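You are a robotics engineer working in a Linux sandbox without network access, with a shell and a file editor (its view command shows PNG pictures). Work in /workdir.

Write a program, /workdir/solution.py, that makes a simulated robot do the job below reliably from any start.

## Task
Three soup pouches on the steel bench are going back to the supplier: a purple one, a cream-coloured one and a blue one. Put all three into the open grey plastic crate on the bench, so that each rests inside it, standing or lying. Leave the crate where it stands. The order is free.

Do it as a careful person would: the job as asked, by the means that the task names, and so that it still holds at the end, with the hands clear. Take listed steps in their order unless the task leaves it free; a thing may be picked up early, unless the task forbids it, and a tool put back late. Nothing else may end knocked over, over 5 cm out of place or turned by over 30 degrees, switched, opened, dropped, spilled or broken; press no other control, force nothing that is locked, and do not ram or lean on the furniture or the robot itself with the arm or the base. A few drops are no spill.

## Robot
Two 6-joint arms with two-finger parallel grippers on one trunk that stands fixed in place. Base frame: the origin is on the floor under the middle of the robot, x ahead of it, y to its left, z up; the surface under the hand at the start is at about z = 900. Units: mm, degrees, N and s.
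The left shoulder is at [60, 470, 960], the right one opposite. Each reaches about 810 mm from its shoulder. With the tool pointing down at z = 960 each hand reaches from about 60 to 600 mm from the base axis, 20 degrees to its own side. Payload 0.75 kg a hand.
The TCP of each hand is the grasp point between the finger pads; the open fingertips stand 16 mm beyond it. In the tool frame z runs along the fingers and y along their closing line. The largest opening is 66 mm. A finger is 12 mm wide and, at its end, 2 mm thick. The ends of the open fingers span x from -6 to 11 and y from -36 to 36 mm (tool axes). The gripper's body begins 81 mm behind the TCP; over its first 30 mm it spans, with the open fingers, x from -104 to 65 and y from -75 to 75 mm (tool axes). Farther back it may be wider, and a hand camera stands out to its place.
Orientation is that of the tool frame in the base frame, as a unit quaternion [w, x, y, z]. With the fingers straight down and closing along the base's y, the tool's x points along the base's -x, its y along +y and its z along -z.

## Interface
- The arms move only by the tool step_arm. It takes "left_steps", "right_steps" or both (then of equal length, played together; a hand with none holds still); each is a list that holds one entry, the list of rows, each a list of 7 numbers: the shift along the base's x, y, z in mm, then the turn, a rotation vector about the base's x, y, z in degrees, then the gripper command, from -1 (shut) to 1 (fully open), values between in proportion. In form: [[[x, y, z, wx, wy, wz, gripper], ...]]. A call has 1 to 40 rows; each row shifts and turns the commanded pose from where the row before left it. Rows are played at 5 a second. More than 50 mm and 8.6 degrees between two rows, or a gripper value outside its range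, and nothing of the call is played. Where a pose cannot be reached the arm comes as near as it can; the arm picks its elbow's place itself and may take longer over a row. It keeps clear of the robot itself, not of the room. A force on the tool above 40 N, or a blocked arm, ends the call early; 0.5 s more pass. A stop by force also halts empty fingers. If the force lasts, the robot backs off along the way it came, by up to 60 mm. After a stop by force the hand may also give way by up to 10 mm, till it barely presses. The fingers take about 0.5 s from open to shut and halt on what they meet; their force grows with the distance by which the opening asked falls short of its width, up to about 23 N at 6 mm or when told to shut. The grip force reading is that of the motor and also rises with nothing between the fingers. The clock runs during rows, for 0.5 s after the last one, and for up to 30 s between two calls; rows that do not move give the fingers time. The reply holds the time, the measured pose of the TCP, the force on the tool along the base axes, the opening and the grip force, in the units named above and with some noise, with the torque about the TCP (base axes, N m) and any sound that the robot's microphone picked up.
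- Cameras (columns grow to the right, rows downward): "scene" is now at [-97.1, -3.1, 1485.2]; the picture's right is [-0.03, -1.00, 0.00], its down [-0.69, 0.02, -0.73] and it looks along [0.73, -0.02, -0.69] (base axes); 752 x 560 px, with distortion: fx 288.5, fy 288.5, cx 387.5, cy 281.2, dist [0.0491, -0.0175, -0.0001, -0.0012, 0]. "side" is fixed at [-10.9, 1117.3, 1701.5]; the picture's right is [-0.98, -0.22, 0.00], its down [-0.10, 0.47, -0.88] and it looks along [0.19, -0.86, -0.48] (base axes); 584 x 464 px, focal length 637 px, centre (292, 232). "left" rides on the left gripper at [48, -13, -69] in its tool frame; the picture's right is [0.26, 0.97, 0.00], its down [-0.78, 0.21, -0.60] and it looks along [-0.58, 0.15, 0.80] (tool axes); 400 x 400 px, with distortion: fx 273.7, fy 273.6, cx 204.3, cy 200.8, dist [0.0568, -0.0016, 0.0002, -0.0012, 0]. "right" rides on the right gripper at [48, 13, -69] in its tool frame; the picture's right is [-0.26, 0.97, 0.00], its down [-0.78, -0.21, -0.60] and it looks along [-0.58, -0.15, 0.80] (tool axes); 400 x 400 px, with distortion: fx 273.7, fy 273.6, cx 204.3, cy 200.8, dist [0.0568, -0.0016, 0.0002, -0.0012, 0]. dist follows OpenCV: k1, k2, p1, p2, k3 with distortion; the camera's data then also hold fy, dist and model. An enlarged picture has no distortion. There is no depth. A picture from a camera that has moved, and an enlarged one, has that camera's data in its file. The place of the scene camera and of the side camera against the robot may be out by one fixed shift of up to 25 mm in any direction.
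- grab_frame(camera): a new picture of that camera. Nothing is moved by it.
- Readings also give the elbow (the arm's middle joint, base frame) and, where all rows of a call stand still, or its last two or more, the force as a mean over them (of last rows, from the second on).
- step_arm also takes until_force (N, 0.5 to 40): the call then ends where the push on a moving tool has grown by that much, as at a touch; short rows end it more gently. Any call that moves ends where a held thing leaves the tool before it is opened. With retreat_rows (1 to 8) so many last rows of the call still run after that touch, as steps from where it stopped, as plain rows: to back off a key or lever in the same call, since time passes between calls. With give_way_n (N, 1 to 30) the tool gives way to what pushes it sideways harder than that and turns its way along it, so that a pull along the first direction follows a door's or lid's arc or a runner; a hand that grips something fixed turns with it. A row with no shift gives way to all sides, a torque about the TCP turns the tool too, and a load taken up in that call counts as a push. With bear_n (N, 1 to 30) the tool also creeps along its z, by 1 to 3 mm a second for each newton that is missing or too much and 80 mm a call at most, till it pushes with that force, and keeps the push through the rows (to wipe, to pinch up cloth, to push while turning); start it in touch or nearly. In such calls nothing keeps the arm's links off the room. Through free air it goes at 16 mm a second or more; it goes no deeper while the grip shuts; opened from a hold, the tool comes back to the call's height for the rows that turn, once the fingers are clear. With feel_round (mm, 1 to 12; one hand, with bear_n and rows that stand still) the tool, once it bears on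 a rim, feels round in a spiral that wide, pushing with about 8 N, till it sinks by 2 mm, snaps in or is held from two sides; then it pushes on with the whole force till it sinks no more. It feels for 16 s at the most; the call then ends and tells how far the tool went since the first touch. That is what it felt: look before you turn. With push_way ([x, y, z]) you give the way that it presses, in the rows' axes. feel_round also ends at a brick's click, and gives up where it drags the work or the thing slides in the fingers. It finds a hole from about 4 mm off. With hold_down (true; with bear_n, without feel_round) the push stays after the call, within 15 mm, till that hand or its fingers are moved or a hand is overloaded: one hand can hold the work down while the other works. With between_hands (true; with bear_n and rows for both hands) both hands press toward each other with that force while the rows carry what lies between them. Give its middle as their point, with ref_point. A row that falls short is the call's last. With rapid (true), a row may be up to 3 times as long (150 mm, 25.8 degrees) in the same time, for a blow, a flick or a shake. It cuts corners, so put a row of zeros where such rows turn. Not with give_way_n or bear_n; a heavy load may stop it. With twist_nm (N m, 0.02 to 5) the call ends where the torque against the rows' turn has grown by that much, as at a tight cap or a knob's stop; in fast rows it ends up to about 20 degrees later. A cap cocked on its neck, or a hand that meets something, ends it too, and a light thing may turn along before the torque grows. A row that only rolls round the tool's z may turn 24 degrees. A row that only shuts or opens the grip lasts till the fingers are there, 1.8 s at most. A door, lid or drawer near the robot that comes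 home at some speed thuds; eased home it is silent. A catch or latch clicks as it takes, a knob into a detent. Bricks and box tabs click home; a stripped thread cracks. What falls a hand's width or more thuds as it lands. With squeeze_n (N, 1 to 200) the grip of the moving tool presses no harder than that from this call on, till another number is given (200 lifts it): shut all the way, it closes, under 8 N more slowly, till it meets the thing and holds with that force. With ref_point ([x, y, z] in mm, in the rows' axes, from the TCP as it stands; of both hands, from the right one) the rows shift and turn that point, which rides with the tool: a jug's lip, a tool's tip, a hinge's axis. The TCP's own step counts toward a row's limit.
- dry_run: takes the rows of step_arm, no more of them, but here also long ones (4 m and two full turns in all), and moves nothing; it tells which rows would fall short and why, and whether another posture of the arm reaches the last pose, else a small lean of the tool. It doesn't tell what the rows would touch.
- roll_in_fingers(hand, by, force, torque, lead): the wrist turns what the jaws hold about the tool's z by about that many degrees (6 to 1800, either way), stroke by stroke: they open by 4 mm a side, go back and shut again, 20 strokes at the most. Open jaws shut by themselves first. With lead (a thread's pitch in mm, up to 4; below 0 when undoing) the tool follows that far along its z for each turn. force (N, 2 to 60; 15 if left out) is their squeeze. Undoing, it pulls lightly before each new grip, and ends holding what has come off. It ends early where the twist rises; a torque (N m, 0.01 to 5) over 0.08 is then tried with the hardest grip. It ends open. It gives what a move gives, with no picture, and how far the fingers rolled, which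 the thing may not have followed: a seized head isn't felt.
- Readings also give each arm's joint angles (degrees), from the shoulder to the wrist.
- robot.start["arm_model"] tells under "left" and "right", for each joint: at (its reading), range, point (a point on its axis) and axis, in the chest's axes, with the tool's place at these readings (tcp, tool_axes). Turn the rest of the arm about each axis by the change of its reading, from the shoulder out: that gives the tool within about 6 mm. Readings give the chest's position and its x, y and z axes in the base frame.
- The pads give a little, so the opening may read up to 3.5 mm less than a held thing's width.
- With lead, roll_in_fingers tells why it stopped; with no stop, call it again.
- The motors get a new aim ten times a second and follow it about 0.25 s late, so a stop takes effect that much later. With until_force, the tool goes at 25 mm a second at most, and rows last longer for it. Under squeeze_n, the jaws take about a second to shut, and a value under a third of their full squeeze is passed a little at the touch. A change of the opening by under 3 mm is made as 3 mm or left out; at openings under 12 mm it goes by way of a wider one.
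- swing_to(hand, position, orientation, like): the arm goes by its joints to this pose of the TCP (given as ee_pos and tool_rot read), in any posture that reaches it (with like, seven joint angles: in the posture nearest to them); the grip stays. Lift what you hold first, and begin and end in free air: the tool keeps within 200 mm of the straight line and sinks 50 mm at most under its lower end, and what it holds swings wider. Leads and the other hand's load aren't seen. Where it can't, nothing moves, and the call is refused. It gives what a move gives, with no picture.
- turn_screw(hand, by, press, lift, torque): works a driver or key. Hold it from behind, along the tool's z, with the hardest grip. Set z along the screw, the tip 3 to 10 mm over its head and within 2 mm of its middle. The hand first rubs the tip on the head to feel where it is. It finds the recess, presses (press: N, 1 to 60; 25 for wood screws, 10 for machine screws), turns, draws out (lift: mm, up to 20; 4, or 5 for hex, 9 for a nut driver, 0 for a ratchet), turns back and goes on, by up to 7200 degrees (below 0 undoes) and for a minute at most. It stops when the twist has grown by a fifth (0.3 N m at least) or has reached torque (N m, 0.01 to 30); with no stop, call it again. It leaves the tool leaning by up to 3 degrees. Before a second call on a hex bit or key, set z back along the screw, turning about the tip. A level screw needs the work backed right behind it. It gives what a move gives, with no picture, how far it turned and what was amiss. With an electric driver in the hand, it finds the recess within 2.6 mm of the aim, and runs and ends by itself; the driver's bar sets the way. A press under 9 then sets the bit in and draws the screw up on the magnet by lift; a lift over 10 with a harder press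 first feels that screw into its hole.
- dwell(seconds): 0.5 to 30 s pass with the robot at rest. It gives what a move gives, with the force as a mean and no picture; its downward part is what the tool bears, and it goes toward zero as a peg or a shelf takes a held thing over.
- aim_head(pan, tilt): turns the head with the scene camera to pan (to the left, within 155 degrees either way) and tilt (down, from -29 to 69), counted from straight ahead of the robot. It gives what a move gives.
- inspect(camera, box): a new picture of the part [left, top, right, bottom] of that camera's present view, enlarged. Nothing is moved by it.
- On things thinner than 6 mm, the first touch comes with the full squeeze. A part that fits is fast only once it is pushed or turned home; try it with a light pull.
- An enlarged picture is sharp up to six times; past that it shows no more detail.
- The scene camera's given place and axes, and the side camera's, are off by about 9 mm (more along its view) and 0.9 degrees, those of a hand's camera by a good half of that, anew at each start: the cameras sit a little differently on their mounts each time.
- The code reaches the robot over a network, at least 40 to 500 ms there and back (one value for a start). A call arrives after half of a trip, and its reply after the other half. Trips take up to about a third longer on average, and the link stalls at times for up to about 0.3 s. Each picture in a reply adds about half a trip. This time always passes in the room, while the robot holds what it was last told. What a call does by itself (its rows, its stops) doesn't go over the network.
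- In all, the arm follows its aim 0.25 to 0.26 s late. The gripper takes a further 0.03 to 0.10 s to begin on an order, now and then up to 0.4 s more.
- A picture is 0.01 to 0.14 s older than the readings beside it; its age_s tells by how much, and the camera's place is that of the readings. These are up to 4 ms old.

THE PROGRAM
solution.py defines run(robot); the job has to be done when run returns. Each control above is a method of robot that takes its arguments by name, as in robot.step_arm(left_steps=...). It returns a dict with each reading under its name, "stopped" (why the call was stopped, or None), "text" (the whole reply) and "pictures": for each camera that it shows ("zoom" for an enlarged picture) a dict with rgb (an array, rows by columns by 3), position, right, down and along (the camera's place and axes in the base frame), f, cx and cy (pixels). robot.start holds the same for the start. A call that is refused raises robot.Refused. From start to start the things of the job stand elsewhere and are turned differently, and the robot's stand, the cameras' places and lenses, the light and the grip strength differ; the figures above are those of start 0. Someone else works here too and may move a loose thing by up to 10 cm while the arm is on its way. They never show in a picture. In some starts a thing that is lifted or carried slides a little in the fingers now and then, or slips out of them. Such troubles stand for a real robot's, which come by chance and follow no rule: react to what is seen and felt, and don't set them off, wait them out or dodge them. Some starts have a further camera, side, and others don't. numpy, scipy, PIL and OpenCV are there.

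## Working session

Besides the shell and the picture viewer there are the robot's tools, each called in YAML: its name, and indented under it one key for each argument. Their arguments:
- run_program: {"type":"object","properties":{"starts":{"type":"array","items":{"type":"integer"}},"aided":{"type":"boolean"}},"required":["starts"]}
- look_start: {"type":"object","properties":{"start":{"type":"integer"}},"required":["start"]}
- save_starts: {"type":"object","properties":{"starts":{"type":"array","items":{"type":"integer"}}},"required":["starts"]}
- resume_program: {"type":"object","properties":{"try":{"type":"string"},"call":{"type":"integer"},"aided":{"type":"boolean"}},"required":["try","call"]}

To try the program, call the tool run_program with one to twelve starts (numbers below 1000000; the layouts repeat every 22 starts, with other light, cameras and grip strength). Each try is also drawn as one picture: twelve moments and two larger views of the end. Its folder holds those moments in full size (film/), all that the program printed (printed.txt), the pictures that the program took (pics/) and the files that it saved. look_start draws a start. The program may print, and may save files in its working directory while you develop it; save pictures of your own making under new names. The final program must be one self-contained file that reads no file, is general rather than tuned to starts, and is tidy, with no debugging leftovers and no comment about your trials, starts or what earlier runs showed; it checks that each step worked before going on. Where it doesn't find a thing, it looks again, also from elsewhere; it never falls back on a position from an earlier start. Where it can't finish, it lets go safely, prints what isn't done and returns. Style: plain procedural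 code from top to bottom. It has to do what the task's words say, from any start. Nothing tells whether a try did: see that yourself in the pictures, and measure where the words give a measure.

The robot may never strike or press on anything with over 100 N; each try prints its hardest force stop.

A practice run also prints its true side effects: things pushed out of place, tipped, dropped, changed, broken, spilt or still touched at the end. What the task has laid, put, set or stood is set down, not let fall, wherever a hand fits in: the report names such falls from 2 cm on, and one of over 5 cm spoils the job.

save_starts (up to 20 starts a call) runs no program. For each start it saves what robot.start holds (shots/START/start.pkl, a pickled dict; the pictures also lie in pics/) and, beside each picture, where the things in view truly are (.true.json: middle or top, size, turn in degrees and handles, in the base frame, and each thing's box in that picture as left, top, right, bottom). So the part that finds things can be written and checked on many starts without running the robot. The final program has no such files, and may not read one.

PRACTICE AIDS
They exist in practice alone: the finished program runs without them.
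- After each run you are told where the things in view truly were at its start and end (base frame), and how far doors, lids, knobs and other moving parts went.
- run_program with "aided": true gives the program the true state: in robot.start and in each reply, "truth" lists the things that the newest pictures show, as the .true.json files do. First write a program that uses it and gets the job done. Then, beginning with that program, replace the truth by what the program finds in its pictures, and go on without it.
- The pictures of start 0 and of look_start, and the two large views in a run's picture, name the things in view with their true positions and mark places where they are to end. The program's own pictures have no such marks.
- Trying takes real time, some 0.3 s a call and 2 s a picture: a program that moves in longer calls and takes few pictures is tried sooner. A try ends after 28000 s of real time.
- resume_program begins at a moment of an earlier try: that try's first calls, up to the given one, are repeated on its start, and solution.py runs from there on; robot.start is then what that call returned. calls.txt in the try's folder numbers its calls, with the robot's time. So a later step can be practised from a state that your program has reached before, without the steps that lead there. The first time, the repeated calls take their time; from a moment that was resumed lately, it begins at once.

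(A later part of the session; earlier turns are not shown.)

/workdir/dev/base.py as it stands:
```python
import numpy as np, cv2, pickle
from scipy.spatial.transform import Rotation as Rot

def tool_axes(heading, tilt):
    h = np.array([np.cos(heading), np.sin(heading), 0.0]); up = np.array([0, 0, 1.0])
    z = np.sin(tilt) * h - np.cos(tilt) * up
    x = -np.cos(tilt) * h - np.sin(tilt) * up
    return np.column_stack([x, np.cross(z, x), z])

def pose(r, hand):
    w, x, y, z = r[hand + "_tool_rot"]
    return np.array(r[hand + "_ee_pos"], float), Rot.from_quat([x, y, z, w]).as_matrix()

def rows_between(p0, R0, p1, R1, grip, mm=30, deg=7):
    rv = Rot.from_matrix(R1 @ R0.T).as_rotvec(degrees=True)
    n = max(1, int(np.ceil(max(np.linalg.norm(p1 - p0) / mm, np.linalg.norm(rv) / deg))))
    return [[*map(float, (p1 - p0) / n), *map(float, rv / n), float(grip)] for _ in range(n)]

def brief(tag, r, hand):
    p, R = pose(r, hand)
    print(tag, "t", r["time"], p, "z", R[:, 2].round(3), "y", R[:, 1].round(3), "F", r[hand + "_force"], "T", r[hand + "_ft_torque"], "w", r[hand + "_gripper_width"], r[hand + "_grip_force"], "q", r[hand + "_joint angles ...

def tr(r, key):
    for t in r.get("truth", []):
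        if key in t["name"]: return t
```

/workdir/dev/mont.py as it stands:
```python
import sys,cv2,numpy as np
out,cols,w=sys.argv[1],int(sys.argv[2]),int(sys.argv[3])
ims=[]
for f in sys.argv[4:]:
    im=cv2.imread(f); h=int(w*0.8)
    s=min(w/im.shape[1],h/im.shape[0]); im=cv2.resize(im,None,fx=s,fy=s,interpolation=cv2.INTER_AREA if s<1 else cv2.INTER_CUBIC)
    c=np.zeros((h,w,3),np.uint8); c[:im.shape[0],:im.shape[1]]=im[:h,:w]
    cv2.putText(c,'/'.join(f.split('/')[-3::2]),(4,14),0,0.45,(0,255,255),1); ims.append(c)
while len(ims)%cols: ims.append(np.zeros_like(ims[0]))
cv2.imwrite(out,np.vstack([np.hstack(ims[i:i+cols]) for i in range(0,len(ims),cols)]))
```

```bash
cd /workdir; for d in 004_start0 004_start10; do grep -E "tilt|shut|up50|STOP|up20" runs/$d/printed.txt | cut -c1-140; done
```

```text
tilt 0 depth 5
    shut 5.5 [368.8, -430.1, 1094.2] w 6.7 22.5 Fz 0.98 | [366.0, -429.0, 1000.0] -13.0 0 [900.0, 1100.0]
    up20 7.2 [365.8, -429.6, 1112.2] w 6.7 22.3 Fz -14.8 | [363.0, -429.0, 1018.0] -13.0 0 [918.0, 1118.0]
    up50 12.8 [365.1, -429.2, 1145.3] w 5.3 23.8 Fz -17.22 | [363.0, -428.0, 1046.0] -13.0 0 [946.0, 1147.0]
tilt 0 depth 20
    shut 27.9 [367.6, -428.9, 1078.3] w 11.0 23.3 Fz 1.92 | [366.0, -428.0, 1000.0] -12.0 0 [900.0, 1100.0]
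    up20 29.7 [365.5, -429.3, 1097.7] w 11.0 22.7 Fz -14.65 | [364.0, -428.0, 1020.0] -12.0 0 [920.0, 1120.0]
    up50 35.2 [365.7, -429.4, 1130.5] w 9.7 23.0 Fz -14.88 | [364.0, -428.0, 1047.0] -12.0 0 [947.0, 1148.0]
tilt 0 depth 40
    shut 50.8 [367.4, -429.0, 1060.0] w 16.3 23.1 Fz 3.94 | [366.0, -428.0, 1000.0] -11.0 0 [900.0, 1100.0]
    up20 52.5 [365.2, -429.1, 1074.6] w 16.1 23.1 Fz -13.62 | [364.0, -428.0, 1015.0] -11.0 1 [914.0, 1115.0]
    up50 58.0 [364.3, -429.3, 1109.9] w 16.1 23.4 Fz -14.92 | [364.0, -428.0, 1050.0] -11.0 0 [949.0, 1151.0]
tilt 0 depth 60
    shut 74.0 [367.4, -429.9, 1040.0] w 21.6 23.0 Fz 5.16 | [366.0, -428.0, 1000.0] -10.0 0 [900.0, 1100.0]
    up20 75.7 [365.4, -430.2, 1053.6] w 18.4 22.9 Fz -7.72 | [362.0, -429.0, 1000.0] -10.0 1 [900.0, 1101.0]
    up50 81.2 [365.4, -430.3, 1086.1] w 18.2 22.9 Fz -14.12 | [363.0, -429.0, 1033.0] -10.0 1 [932.0, 1133.0]
tilt 30 depth 5
    shut 97.3 [365.2, -429.0, 1094.4] w 6.2 23.2 Fz 6.36 | [364.0, -428.0, 1000.0] -10.0 0 [900.0, 1100.0]
    up20 99.0 [362.3, -429.4, 1110.4] w 6.2 23.0 Fz -14.74 | [362.0, -429.0, 1016.0] -11.0 0 [916.0, 1116.0]
    up50 104.5 [361.5, -428.7, 1144.5] w 6.2 22.6 Fz -16.28 | [362.0, -428.0, 1050.0] -10.0 0 [949.0, 1151.0]
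tilt 30 depth 20
    shut 119.7 [364.4, -426.5, 1078.6] w 10.8 23.0 Fz 5.95 | [363.0, -425.0, 1000.0] -11.0 1 [900.0, 1100.0]
    up20 121.5 [361.7, -428.0, 1092.9] w 10.6 23.5 Fz -14.65 | [360.0, -427.0, 1014.0] -11.0 1 [914.0, 1115.0]
    up50 127.0 [361.2, -428.1, 1127.8] w 10.6 23.4 Fz -15.79 | [360.0, -426.0, 1049.0] -11.0 1 [948.0, 1150.0]
tilt 45 depth 5
    shut 142.5 [362.3, -423.6, 1096.0] w 5.5 23.1 Fz 5.5 | [361.0, -422.0, 1000.0] -11.0 1 [900.0, 1101.0]
    up20 144.3 [360.2, -423.5, 1108.5] w 5.5 23.0 Fz -14.68 | [359.0, -422.0, 1013.0] -10.0 1 [912.0, 1113.0]
    up50 149.8 [358.1, -424.4, 1140.0] w 5.5 22.5 Fz -14.97 | [358.0, -423.0, 1044.0] -11.0 1 [944.0, 1145.0]
tilt 45 depth 15
    shut 164.8 [359.7, -421.2, 1085.6] w 8.5 23.0 Fz 5.61 | [360.0, -419.0, 1000.0] -11.0 1 [900.0, 1101.0]
    up20 166.6 [358.0, -421.7, 1099.2] w 8.5 22.8 Fz -14.31 | [358.0, -420.0, 1014.0] -11.0 1 [913.0, 1114.0]
    up50 172.1 [356.8, -421.4, 1132.6] w 8.5 22.9 Fz -15.6 | [358.0, -420.0, 1047.0] -11.0 1 [946.0, 1148.0]
tilt 0 depth 5
    shut 5.5 [330.3, -409.2, 1094.8] w 6.2 32.7 Fz 6.37 | [329.0, -412.0, 1000.0] -10.0 0 [900.0, 1100.0]
    up20 7.2 [328.2, -410.0, 1113.2] w 6.2 32.9 Fz -14.49 | [326.0, -413.0, 1018.0] -10.0 0 [918.0, 1119.0]
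    up50 12.7 [326.6, -410.5, 1145.7] w 6.2 32.3 Fz -16.49 | [325.0, -413.0, 1051.0] -10.0 1 [950.0, 1152.0]
tilt 0 depth 20
    shut 26.8 [328.9, -411.9, 1081.2] w 9.7 33.2 Fz 4.21 | [328.0, -415.0, 1000.0] -12.0 0 [900.0, 1100.0]
    up20 28.6 [326.8, -412.3, 1097.0] w 9.7 32.9 Fz -13.99 | [326.0, -415.0, 1016.0] -12.0 0 [916.0, 1116.0]
    up50 34.1 [326.3, -412.3, 1131.2] w 9.7 32.7 Fz -15.5 | [326.0, -415.0, 1050.0] -12.0 1 [949.0, 1151.0]
tilt 0 depth 40
    shut 48.7 [328.4, -415.9, 1060.4] w 15.4 32.8 Fz 1.73 | [328.0, -418.0, 1000.0] -14.0 0 [900.0, 1100.0]
    up20 50.5 [326.8, -416.3, 1077.1] w 15.4 33.0 Fz -13.21 | [326.0, -419.0, 1017.0] -14.0 0 [916.0, 1117.0]
    up50 56.0 [325.8, -416.0, 1108.5] w 15.4 33.1 Fz -14.39 | [326.0, -418.0, 1048.0] -14.0 0 [948.0, 1149.0]
tilt 0 depth 60
    shut 70.7 [326.0, -417.2, 1041.2] w 20.7 32.7 Fz 4.84 | [326.0, -419.0, 1000.0] -15.0 0 [900.0, 1100.0]
    up20 72.5 [324.5, -417.9, 1055.6] w 20.7 33.2 Fz -13.51 | [324.0, -420.0, 1014.0] -15.0 1 [914.0, 1115.0]
    up50 78.0 [325.0, -418.0, 1088.3] w 20.7 33.0 Fz -13.29 | [325.0, -420.0, 1047.0] -16.0 0 [947.0, 1147.0]
tilt 30 depth 5
    shut 93.2 [326.4, -417.9, 1096.6] w 5.5 32.4 Fz 7.01 | [326.0, -420.0, 1000.0] -15.0 0 [900.0, 1100.0]
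    up20 95.0 [323.6, -418.7, 1110.5] w 5.5 32.8 Fz -14.03 | [322.0, -421.0, 1014.0] -15.0 0 [914.0, 1114.0]
    up50 100.5 [322.7, -419.7, 1143.8] w 5.5 33.1 Fz -15.7 | [322.0, -421.0, 1047.0] -15.0 0 [947.0, 1148.0]
tilt 30 depth 20
    shut 115.4 [324.8, -418.5, 1080.5] w 9.9 33.5 Fz 4.29 | [325.0, -420.0, 1000.0] -15.0 0 [900.0, 1100.0]
    up20 117.2 [322.9, -420.1, 1096.5] w 9.9 32.5 Fz -14.17 | [323.0, -422.0, 1016.0] -15.0 0 [916.0, 1116.0]
    up50 122.7 [322.3, -419.6, 1128.9] w 9.9 33.4 Fz -15.35 | [323.0, -421.0, 1048.0] -15.0 0 [948.0, 1149.0]
tilt 45 depth 5
    shut 137.4 [324.3, -419.3, 1096.2] w 5.1 32.5 Fz 4.93 | [324.0, -420.0, 1000.0] -14.0 0 [900.0, 1100.0]
    up20 139.1 [322.0, -419.8, 1112.9] w 5.1 33.2 Fz -14.21 | [321.0, -420.0, 1016.0] -14.0 0 [916.0, 1117.0]
    up50 144.8 [321.3, -420.1, 1143.7] w 5.1 33.4 Fz -15.04 | [321.0, -421.0, 1047.0] -14.0 0 [947.0, 1148.0]
tilt 45 depth 15
    shut 159.7 [320.9, -416.3, 1086.5] w 7.7 33.0 Fz 2.43 | [322.0, -418.0, 1000.0] -14.0 0 [900.0, 1100.0]
    up20 161.4 [319.4, -416.7, 1101.7] w 7.7 33.3 Fz -14.02 | [320.0, -418.0, 1015.0] -14.0 0 [914.0, 1115.0]
    up50 167.0 [318.3, -416.8, 1134.1] w 7.7 33.1 Fz -14.86 | [320.0, -418.0, 1047.0] -13.0 0 [947.0, 1148.0]
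```

```bash
cd /workdir; cat dev/base.py > solution.py; cat >> solution.py <<'EOF'

def run(robot):
    s = robot.start
    hand = "right"
    cmd = list(pose(s, hand))
    last = [s]
    def go(p, R, g, still=2, **kw):
        rows = rows_between(cmd[0], cmd[1], np.array(p, float), R, g, **kw) + [[0]*6+[g]]*still
        r = robot.step_arm(**{hand + "_steps": [rows]})
        cmd[:] = [np.array(p, float), R]
        if r["stopped"]: cmd[:] = pose(r, hand); print("   STOP", r["stopped"][:60])
        last[0] = r
        return r
    def show(tag):
        r = last[0]; tt = tr(r, "spinach"); p, R = pose(r, hand)
        print("   ", tag, r["time"], (p + 14 * R[:, 2]).round(0), "lean %.1f" % np.degrees(np.arccos(-R[2, 2])), "w", r[hand + "_gripper_width"], "|", tt["centre"], tt.get("yaw"), tt.get("tilt"), tt.get("foot_top_z"))
    def look(cam, P, half):
        c = robot.start["pictures"][cam]
        d = np.array(P) - c["position"]; u = c["cx"] + c["f"] * d @ c["right"] / (d @ c["along"]); v = c["cy"] + c["f"] * d @ c["down"] / (d @ c["along"])
        r = robot.inspect(camera=cam, box=[int(max(0,u - half)), int(max(0,v - half)), int(u + half), int(v + half)])
    t = tr(last[0], "spinach")
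    yaw = np.radians((t["yaw"] + 90) % 180 - 90); top = np.array([*t["centre"][:2], 1100.0])
    def tip(P, tilt, g, **kw):
        R = tool_axes(yaw, np.radians(tilt))
        go(np.array(P) - 14 * R[:, 2], R, g, **kw)
    D = 42
    tip(top + [0, 0, 50], 0, 1)
    tip(top + [0, 0, -D + 3], 0, 1, mm=15); show("down")
    tip(top + [0, 0, -D + 3], 0, -1, still=4); show("shut")
    tip(top + [0, 0, -D + 100], 0, -1, mm=15); show("up")
    for tilt in (10, 20, 30, 40, 50, 60, 70, 80, 70, 60, 50, 40, 30, 20, 10, 0):
        tip(top + [0, 0, -D + 100], tilt, -1, deg=3); show("tilt %d" % tilt)
        if tilt in (60, 80): look("side", top + [-30, 0, 40], 80)
        if last[0][hand + "_gripper_width"] < 1: return
    tip(top + [0, 0, -D + 6], 0, -1, mm=8); show("back")
    tip(top + [0, 0, -D + 6], 0, 1, mm=8); show("open")
    tip(top + [0, 0, 50], 0, 1)
EOF
```

```text
(no output)
```

run_program:
  starts: [10,22]
  aided: true

```text
start 10: the program ran to its end; ended at 44 s after 26 calls; force stops 0; side effects: spinach pouch on the floor; picture: runs/005_start10/film.png
truly, at the start (base frame, mm): pepper bisque pouch middle [396.0, 223.0, 1000.0], turned 8.0 degrees; returns crate middle [412.0, -52.0, 985.0], turned 90.0 degrees; spinach soup pouch middle [329.0, -410.0, 1000.0], turned -8.0 degrees; broccoli soup pouch middle [430.0, 389.0, 993.0], turned 128.0 degrees; thermometer key middle [580.0, 470.0, 919.0], slid to -0.0 (shut 0.0, open 2.0); sponge middle [578.0, -440.0, 916.0]; probe thermometer middle [580.0, 380.0, 909.0], turned -90.0 degrees; tub lid middle [595.0, 620.0, 904.0], turned -90.0 degrees; printer switch middle [670.0, 430.0, 918.0], turned to -24.0 degrees (shut -24.0, open 24.0); feed key middle [699.0, 445.0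, 954.0], slid to -0.0 (shut 0.0, open 2.0)
truly, at the end (base frame, mm): pepper bisque pouch middle [396.0, 223.0, 1000.0], turned 8.0 degrees; returns crate middle [412.0, -52.0, 985.0], turned 90.0 degrees; spinach soup pouch middle [302.0, -727.0, 19.0], turned -72.0 degrees; broccoli soup pouch middle [430.0, 389.0, 993.0], turned 128.0 degrees; sponge middle [578.0, -440.0, 916.0]; thermometer key middle [580.0, 470.0, 919.0], slid to -0.0 (shut 0.0, open 2.0); probe thermometer middle [580.0, 380.0, 909.0], turned -90.0 degrees; tub lid middle [595.0, 620.0, 904.0], turned -90.0 degrees; soup kettle heat dial middle [668.0, -270.0, 952.0], turned to 140.0 degrees (shut 210.0, open 0.0); printer switch middle [670.0, 430.0, 918.0], turned to -24.0 degrees (shut -24.0, open 24.0); feed key middle [699.0, 445.0, 954.0], slid to -0.0 (shut 0.0, open 2.0)
truly, parts that move: thermometer key slides from 0 (shut) to 2 (open) mm: -0 at the start, -0 to -0 on the way, -0 at the end; printer switch turns from -24 (shut) to 24 (open) degrees: -24 at the start, -24 to -24 on the way, -24 at the end; feed key slides from 0 (shut) to 2 (open) mm: -0 at the start, -0 to -0 on the way, -0 at the end; soup kettle heat dial turns from 210 (shut) to 0 (open) degrees: 140 at the start, 140 to 140 on the way, 140 at the end
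    down 3.7 [ 329. -410. 1058.] lean 1.1 w 66.0 | [329.0, -410.0, 1000.0] -8.0 0 [900.0, 1100.0]
    shut 5.7 [ 329. -410. 1057.] lean 1.1 w 12.3 | [329.0, -412.0, 1000.0] -10.0 0 [900.0, 1100.0]
    up 8.1 [ 327. -410. 1157.] lean 0.3 w 12.3 | [327.0, -412.0, 1099.0] -10.0 1 [998.0, 1200.0]
    tilt 10 9.8 [ 333. -408. 1151.] lean 8.3 w 12.3 | [342.0, -411.0, 1094.0] -10.0 9 [982.0, 1206.0]
    tilt 20 11.6 [ 332. -408. 1151.] lean 18.4 w 12.3 | [351.0, -412.0, 1096.0] -9.0 20 [975.0, 1218.0]
    tilt 30 13.3 [ 331. -408. 1151.] lean 28.5 w 11.9 | [325.0, -409.0, 1089.0] -11.0 9 [977.0, 1200.0]
    tilt 40 15.1 [ 330. -406. 1151.] lean 38.6 w 11.9 | [336.0, -409.0, 1089.0] -10.0 1 [987.0, 1192.0]
    tilt 50 16.8 [ 329. -405. 1152.] lean 48.5 w 11.9 | [340.0, -407.0, 1090.0] -9.0 4 [985.0, 1196.0]
    tilt 60 18.6 [ 329. -406. 1152.] lean 58.9 w 11.9 | [342.0, -406.0, 1091.0] -9.0 6 [984.0, 1199.0]
    tilt 70 20.4 [ 330. -406. 1152.] lean 68.9 w 11.7 | [344.0, -406.0, 1092.0] -9.0 6 [984.0, 1199.0]
    tilt 80 22.2 [ 329. -407. 1152.] lean 79.0 w 11.7 | [347.0, -405.0, 1094.0] -9.0 8 [983.0, 1205.0]
    tilt 70 24.0 [ 327. -409. 1150.] lean 69.5 w 11.7 | [335.0, -408.0, 1089.0] -9.0 2 [987.0, 1192.0]
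    tilt 60 25.8 [ 327. -409. 1152.] lean 59.5 w 11.7 | [323.0, -407.0, 1090.0] -10.0 12 [975.0, 1204.0]
    tilt 50 27.6 [ 327. -408. 1153.] lean 49.8 w 11.7 | [321.0, -408.0, 1090.0] -10.0 13 [974.0, 1205.0]
    tilt 40 29.4 [ 326. -408. 1154.] lean 39.8 w 11.4 | [316.0, -408.0, 1090.0] -10.0 15 [973.0, 1208.0]
    tilt 30 31.1 [ 326. -410. 1154.] lean 29.5 w 11.4 | [313.0, -410.0, 1091.0] -11.0 16 [973.0, 1209.0]
    tilt 20 32.9 [ 326. -409. 1154.] lean 19.8 w 11.4 | [312.0, -409.0, 1092.0] -11.0 16 [973.0, 1211.0]
    tilt 10 34.6 [ 327. -409. 1155.] lean 9.8 w 11.4 | [311.0, -409.0, 1094.0] -11.0 16 [975.0, 1212.0]
    tilt 0 36.4 [ 328. -409. 1156.] lean 0.5 w 11.2 | [311.0, -409.0, 1096.0] -11.0 17 [977.0, 1216.0]
    back 39.7 [ 326. -409. 1075.] lean 1.4 w 11.2 | [310.0, -410.0, 1015.0] -11.0 15 [897.0, 1133.0]
    open 41.9 [ 326. -408. 1076.] lean 1.3 w 66.0 | [266.0, -613.0, 162.0] 42.0 112 [46.0, 278.0]

start 22: the program ran to its end; ended at 10 s after 5 calls; force stops 1, the hardest at 40 N; side effects: none; picture: runs/005_start22/film.png
truly, at the start (base frame, mm): pepper bisque pouch middle [242.0, 235.0, 1000.0], turned -95.0 degrees; returns crate middle [380.0, -81.0, 985.0], turned -7.0 degrees; spinach soup pouch middle [366.0, -429.0, 1000.0], turned -14.0 degrees; broccoli soup pouch middle [317.0, 420.0, 993.0], turned -174.0 degrees; sponge middle [528.0, -490.0, 916.0]; thermometer key middle [530.0, 420.0, 919.0], slid to -0.0 (shut 0.0, open 2.0); probe thermometer middle [530.0, 330.0, 909.0], turned -90.0 degrees; tub lid middle [545.0, 570.0, 904.0], turned -90.0 degrees; print key middle [649.0, 465.0, 954.0], slid to -0.0 (shut 0.0, open 2.0); soup kettle heat dial middle [618.0, -320.0, 952.0], turned to 140.0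 degrees (shut 210.0, open 0.0); printer switch middle [620.0, 380.0, 918.0], turned to -24.0 degrees (shut -24.0, open 24.0); feed key middle [649.0, 395.0, 954.0], slid to -0.0 (shut 0.0, open 2.0); tub lid middle [545.0, 710.0, 904.0], turned -90.0 degrees
truly, at the end (base frame, mm): pepper bisque pouch middle [242.0, 235.0, 1000.0], turned -95.0 degrees; returns crate middle [380.0, -81.0, 985.0], turned -7.0 degrees; spinach soup pouch middle [365.0, -428.0, 1000.0], turned -13.0 degrees; broccoli soup pouch middle [317.0, 420.0, 993.0], turned -174.0 degrees; sponge middle [528.0, -490.0, 916.0]; thermometer key middle [530.0, 420.0, 919.0], slid to -0.0 (shut 0.0, open 2.0); soup kettle heat dial middle [618.0, -320.0, 952.0], turned to 140.0 degrees (shut 210.0, open 0.0); probe thermometer middle [530.0, 330.0, 909.0], turned -90.0 degrees; tub lid middle [545.0, 570.0, 904.0], turned -90.0 degrees; print key middle [649.0, 465.0, 954.0], slid to -0.0 (shut 0.0, open 2.0); printer switch middle [620.0, 380.0, 918.0], turned to -24.0 degrees (shut -24.0, open 24.0); feed key middle [649.0, 395.0, 954.0], slid to -0.0 (shut 0.0, open 2.0); tub lid middle [545.0, 710.0, 904.0], turned -90.0 degrees; soup kettle lid middle [793.0, -320.0, 1225.0], turned -90.0 degrees
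truly, parts that move: thermometer key slides from 0 (shut) to 2 (open) mm: -0 at the start, -0 to -0 on the way, -0 at the end; print key slides from 0 (shut) to 2 (open) mm: -0 at the start, -0 to -0 on the way, -0 at the end; soup kettle heat dial turns from 210 (shut) to 0 (open) degrees: 140 at the start, 140 to 140 on the way, 140 at the end; printer switch turns from -24 (shut) to 24 (open) degrees: -24 at the start, -24 to -24 on the way, -24 at the end; feed key slides from 0 (shut) to 2 (open) mm: -0 at the start, -0 to -0 on the way, -0 at the end
    down 4.0 [ 367. -430. 1056.] lean 1.2 w 65.9 | [366.0, -429.0, 1000.0] -14.0 0 [900.0, 1100.0]
    shut 6.1 [ 367. -429. 1056.] lean 1.1 w 13.0 | [366.0, -428.0, 1000.0] -13.0 0 [900.0, 1100.0]
   STOP stopped in row 6 (right hand): the force on the tool passed 
    up 7.8 [ 366. -429. 1105.] lean 0.4 w 0.0 | [365.0, -428.0, 1000.0] -13.0 0 [900.0, 1100.0]
    tilt 10 9.7 [ 369. -428. 1149.] lean 8.4 w 0.0 | [365.0, -428.0, 1000.0] -13.0 0 [900.0, 1100.0]
```

```bash
cd /workdir; P=runs/005_start10/pics; python3 dev/mont.py dev/a.png 3 500 $(ls $P/*zoom.png); python3 -c "
import json,pickle,numpy as np
for i in range(22):
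    s=pickle.load(open(f'shots/{i}/start.pkl','rb'))
    T={}
    for j in (i,i+22):
      if j<40:
        for c in s['pictures']:
          for t in json.load(open(f'shots/{j}/pics/000_{c}.true.json'))['things']:
            T[t['name']]=t
    sp=T['probe thermometer']['centre'] if 'probe thermometer' in T else None
    print(i, sp, 'offset', (sp[0]-530, sp[1]-330), [(n[:3],T[n]['centre'][0]-sp[0]+530,T[n]['centre'][1]-sp[1]+330) for n in sorted(T) if 'pouch' in n or 'crate' in n])
"
```

```text
0 [530.0, 330.0, 909.0] offset (0.0, 0.0) [('bro', 317.0, 420.0), ('pep', 242.0, 235.0), ('ret', 380.0, -81.0), ('spi', 366.0, -429.0)]
1 [580.0, 330.0, 909.0] offset (50.0, 0.0) [('bro', 397.0, 321.0), ('pep', 304.0, 166.0), ('ret', 370.0, -107.0), ('spi', 322.0, -485.0)]
2 [580.0, 380.0, 909.0] offset (50.0, 50.0) [('bro', 361.0, 327.0), ('pep', 346.0, 203.0), ('ret', 418.0, -73.0), ('spi', 373.0, -444.0)]
3 [630.0, 380.0, 909.0] offset (100.0, 50.0) [('bro', 366.0, 404.0), ('pep', 309.0, 248.0), ('ret', 369.0, -137.0), ('spi', 314.0, -498.0)]
4 [580.0, 330.0, 909.0] offset (50.0, 0.0) [('bro', 278.0, 356.0), ('pep', 370.0, 131.0), ('ret', 392.0, -156.0), ('spi', 345.0, -447.0)]
5 [580.0, 380.0, 909.0] offset (50.0, 50.0) [('bro', 339.0, 299.0), ('pep', 375.0, 173.0), ('ret', 384.0, -109.0), ('spi', 429.0, -393.0)]
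6 [630.0, 430.0, 909.0] offset (100.0, 100.0) [('bro', 244.0, 386.0), ('pep', 302.0, 167.0), ('ret', 390.0, -160.0), ('spi', 315.0, -470.0)]
7 [530.0, 380.0, 909.0] offset (0.0, 50.0) [('bro', 430.0, 309.0), ('pep', 271.0, 291.0), ('ret', 381.0, -118.0), ('spi', 381.0, -491.0)]
8 [630.0, 330.0, 909.0] offset (100.0, 0.0) [('bro', 310.0, 394.0), ('pep', 281.0, 185.0), ('ret', 388.0, -38.0), ('spi', 457.0, -352.0)]
9 [580.0, 380.0, 909.0] offset (50.0, 50.0) [('bro', 344.0, 421.0), ('pep', 335.0, 125.0), ('ret', 371.0, -156.0), ('spi', 334.0, -432.0)]
10 [580.0, 380.0, 909.0] offset (50.0, 50.0) [('bro', 380.0, 339.0), ('pep', 346.0, 173.0), ('ret', 362.0, -102.0), ('spi', 279.0, -460.0)]
11 [630.0, 330.0, 909.0] offset (100.0, 0.0) [('bro', 415.0, 394.0), ('pep', 268.0, 219.0), ('ret', 397.0, -72.0), ('spi', 342.0, -344.0)]
12 [630.0, 430.0, 909.0] offset (100.0, 100.0) [('bro', 278.0, 259.0), ('pep', 384.0, 163.0), ('ret', 338.0, -121.0), ('spi', 344.0, -498.0)]
13 [580.0, 330.0, 909.0] offset (50.0, 0.0) [('bro', 316.0, 295.0), ('pep', 330.0, 180.0), ('ret', 438.0, -85.0), ('spi', 401.0, -475.0)]
14 [580.0, 380.0, 909.0] offset (50.0, 50.0) [('bro', 378.0, 349.0), ('pep', 314.0, 144.0), ('ret', 372.0, -139.0), ('spi', 349.0, -441.0)]
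15 [580.0, 380.0, 909.0] offset (50.0, 50.0) [('bro', 395.0, 331.0), ('pep', 365.0, 194.0), ('ret', 374.0, -100.0), ('spi', 322.0, -429.0)]
16 [530.0, 380.0, 909.0] offset (0.0, 50.0) [('bro', 402.0, 335.0), ('pep', 372.0, 181.0), ('ret', 340.0, -100.0), ('spi', 303.0, -380.0)]
17 [630.0, 380.0, 909.0] offset (100.0, 50.0) [('bro', 283.0, 329.0), ('pep', 338.0, 215.0), ('ret', 391.0, -104.0), ('spi', 311.0, -501.0)]
18 [530.0, 380.0, 909.0] offset (0.0, 50.0) [('bro', 403.0, 322.0), ('pep', 338.0, 115.0), ('ret', 371.0, -150.0), ('spi', 348.0, -491.0)]
19 [580.0, 480.0, 909.0] offset (50.0, 150.0) [('bro', 340.0, 363.0), ('pep', 451.0, 208.0), ('ret', 412.0, -81.0), ('spi', 288.0, -426.0)]
20 [580.0, 380.0, 909.0] offset (50.0, 50.0) [('bro', 460.0, 338.0), ('pep', 244.0, 201.0), ('ret', 394.0, -92.0), ('spi', 317.0, -450.0)]
21 [580.0, 380.0, 909.0] offset (50.0, 50.0) [('bro', 404.0, 390.0), ('pep', 352.0, 266.0), ('ret', 385.0, -71.0), ('spi', 389.0, -325.0)]
```

View /workdir/dev/a.png

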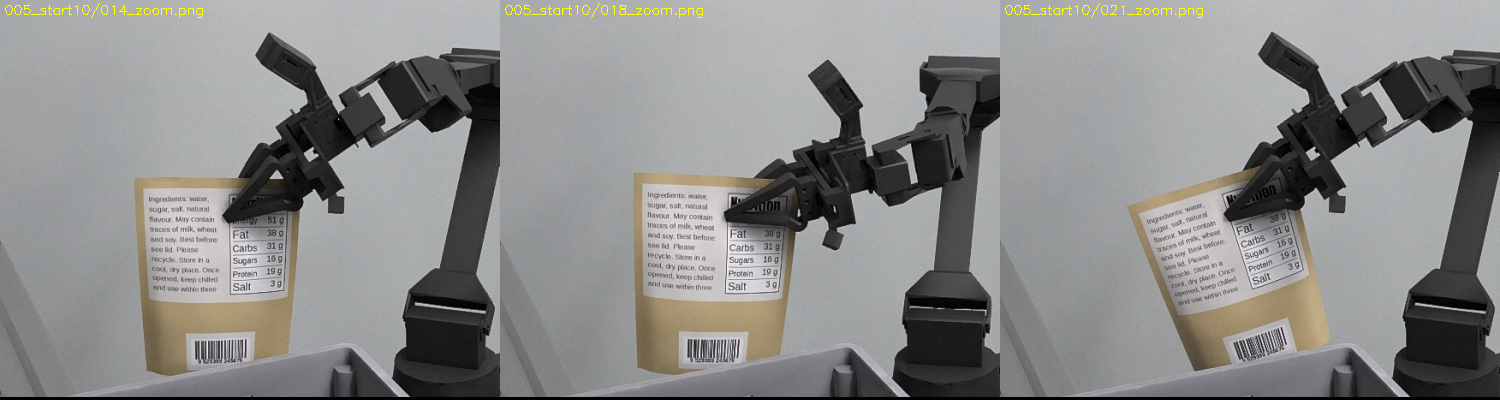

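```bash
cd /workdir; cat > dev/truth.py <<'EOF'
import json,pickle,numpy as np
def load(i):
    s=pickle.load(open(f'/workdir/shots/{i}/start.pkl','rb')); T={}
    for c in s['pictures']:
        for t in json.load(open(f'/workdir/shots/{i}/pics/000_{c}.true.json'))['things']:
            for k,n in (('pepper','purple'),('spinach','cream'),('broccoli','blue'),('crate','crate')):
                if k in t['name']: T[n]=t
    return s,T
EOF
cat > dev/reach.py <<'EOF'
import sys; sys.path.insert(0,'dev')
from truth import *
from scipy.optimize import differential_evolution
def circles(x,y,h,L):
    s=np.array([-1,-.5,0,.5,1])*(L/2-10); r=np.array([10,24,28.5,24,10])
    return np.stack([x[:,None]+s*np.cos(h)[:,None],y[:,None]+s*np.sin(h)[:,None]],-1),r
def wr(x,y,h,z,th,sy):
    th=np.radians(th); return np.sqrt((x-214*np.sin(th)*np.cos(h)-60)**2+(y-214*np.sin(th)*np.sin(h)-sy)**2+(z+214*np.cos(th)-960)**2)
for the,ths in ((58,48),(72,45)):
  print(the,ths)
  for i in range(22):
    s,T=load(i); c=T['crate']; a=np.radians(c['yaw']); C=np.array(c['centre'][:2]); A=np.array([[np.cos(a),-np.sin(a)],[np.sin(a),np.cos(a)]])
    def cost(v,detail=False):
        v=v.reshape(3,3,-1); m=[];cs=[];re=[]
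        for k,(L,H,sy) in enumerate(((160,200,470),(130,186,470),(160,200,-470))):
            x,y,h=v[k]; P,r=circles(x,y,h,L); cs.append(P)
            q=np.abs((P-C)@A); m.append(np.min(np.minimum(184-q[...,0],134-q[...,1])-r,1))
            re.append(592-np.maximum(wr(x,y,h,1070+25+H-42+12,the,sy),wr(x,y,h,912+H-42+12,ths,sy)))
        for p,q in ((0,1),(0,2),(1,2)):
            m.append(np.min(np.linalg.norm(cs[p][:,:,None]-cs[q][:,None],axis=-1)-r[:,None]-r[None],(1,2)))
        m=np.min(m,0); re=np.min(re,0)
        return -m+5*np.maximum(0,-re)
    b=[(C[0]-200,C[0]+200),(C[1]-200,C[1]+200),(-1.8,0.2)]*2+[(C[0]-200,C[0]+200),(C[1]-200,C[1]+200),(-0.2,1.8)]
    r=differential_evolution(cost,b,vectorized=True,updating='deferred',popsize=25,maxiter=400,seed=0,polish=False,tol=1e-3)
    v=r.x.reshape(3,3).copy(); v[:,2]=np.degrees(v[:,2])
    print(i,c['centre'][:2],c['yaw'],'clear %.0f'%-r.fun,v.round().astype(int).tolist())
EOF
python3 dev/reach.py
```

```text
58 48
0 [380.0, -81.0] -7.0 clear 46 [[277, -80, -79], [382, -30, -35], [430, -147, -3]]
1 [420.0, -107.0] 95.0 clear 28 [[407, -16, -45], [345, -74, -65], [435, -181, 31]]
2 [468.0, -23.0] -87.0 clear 48 [[414, 13, -72], [509, 59, -54], [480, -129, 11]]
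3 [469.0, -87.0] -174.0 clear 20 [[337, -62, -65], [408, -33, -48], [534, -138, 46]]
4 [442.0, -156.0] -89.0 clear 7 [[353, -54, -64], [412, -30, -46], [437, -184, -3]]
5 [434.0, -59.0] -179.0 clear 37 [[393, -20, -42], [322, -85, -65], [508, -117, 25]]
6 [490.0, -60.0] -174.0 clear 17 [[407, -14, -44], [356, -67, -64], [485, -118, 25]]
7 [381.0, -68.0] 162.0 clear 46 [[301, -77, -58], [381, -12, -40], [482, -108, 64]]
8 [488.0, -38.0] 7.0 clear 27 [[425, -1, -42], [367, -61, -62], [526, -106, 25]]
9 [421.0, -106.0] -2.0 clear 19 [[349, -51, -50], [290, -99, -71], [492, -161, 16]]
10 [412.0, -52.0] 90.0 clear 50 [[357, -9, -83], [460, 21, -66], [416, -155, 10]]
11 [497.0, -72.0] -172.0 clear 17 [[362, -49, -61], [429, -18, -45], [486, -141, 5]]
12 [438.0, -21.0] 95.0 clear 51 [[380, 16, -83], [482, 53, -68], [454, -115, 28]]
13 [488.0, -85.0] -95.0 clear 20 [[465, 44, -29], [421, -25, -59], [486, -154, 7]]
14 [422.0, -89.0] 10.0 clear 28 [[296, -82, -64], [376, -54, -59], [485, -155, 8]]
15 [424.0, -50.0] -170.0 clear 43 [[317, -72, -67], [405, -5, -28], [495, -101, 17]]
16 [340.0, -50.0] -90.0 clear 52 [[287, -7, -94], [393, 17, -81], [346, -144, 23]]
17 [491.0, -54.0] 11.0 clear 26 [[364, -48, -62], [438, -11, -45], [504, -116, 32]]
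18 [371.0, -100.0] -179.0 clear 43 [[262, -94, -76], [358, -66, -57], [476, -100, 75]]
19 [462.0, 69.0] 2.0 clear 42 [[526, 127, -19], [488, 30, -47], [361, 47, 67]]
20 [444.0, -42.0] 177.0 clear 46 [[343, -51, -69], [439, 11, -28], [502, -98, 16]]
21 [435.0, -21.0] 91.0 clear 48 [[474, 45, -59], [378, -1, -80], [447, -119, 23]]
72 45
0 [380.0, -81.0] -7.0 clear 51 [[277, -71, -101], [419, -32, -17], [419, -140, 0]]
1 [420.0, -107.0] 95.0 clear 52 [[363, -69, -88], [467, -35, -76], [435, -200, 29]]
2 [468.0, -23.0] -87.0 clear 51 [[462, 79, -8], [415, -54, -85], [521, -76, 78]]
3 [469.0, -87.0] -174.0 clear 46 [[369, -111, -63], [456, -38, -25], [534, -140, 13]]
4 [442.0, -156.0] -89.0 clear 41 [[386, -108, -66], [473, -63, -47], [439, -257, 17]]
5 [434.0, -59.0] -179.0 clear 48 [[472, -10, -22], [326, -41, -99], [464, -116, -7]]
6 [490.0, -60.0] -174.0 clear 44 [[456, -15, -21], [393, -103, -53], [556, -115, 12]]
7 [381.0, -68.0] 162.0 clear 52 [[357, -4, -15], [300, -97, -29], [467, -103, 48]]
8 [488.0, -38.0] 7.0 clear 44 [[413, -5, -25], [547, 19, -26], [555, -91, 13]]
9 [421.0, -106.0] -2.0 clear 48 [[319, -112, -74], [426, -55, -26], [476, -166, 5]]
10 [412.0, -52.0] 90.0 clear 49 [[417, 54, -3], [389, -48, -19], [407, -158, -7]]
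11 [497.0, -72.0] -172.0 clear 45 [[398, -100, -60], [480, -25, -25], [564, -124, 15]]
12 [438.0, -21.0] 95.0 clear 52 [[380, 27, -92], [489, 14, -81], [448, -124, -2]]
13 [488.0, -85.0] -95.0 clear 45 [[522, -7, -48], [438, -66, -66], [487, -195, 1]]
14 [422.0, -89.0] 10.0 clear 43 [[371, -55, -23], [502, -34, -38], [372, -161, 2]]
15 [424.0, -50.0] -170.0 clear 51 [[322, -63, -90], [487, 10, -13], [476, -97, 3]]
16 [340.0, -50.0] -90.0 clear 52 [[287, -6, -94], [393, 17, -83], [344, -148, 16]]
17 [491.0, -54.0] 11.0 clear 39 [[500, -15, -33], [375, -43, -99], [468, -126, 16]]
18 [371.0, -100.0] -179.0 clear 43 [[443, -67, -44], [366, -132, -62], [259, -92, 94]]
19 [462.0, 69.0] 2.0 clear 49 [[559, 83, -65], [459, 49, -83], [355, 68, 89]]
20 [444.0, -42.0] 177.0 clear 48 [[377, -79, -33], [426, 16, -12], [538, -59, 61]]
21 [435.0, -21.0] 91.0 clear 52 [[433, 82, -6], [382, -52, -84], [489, -72, 85]]
```

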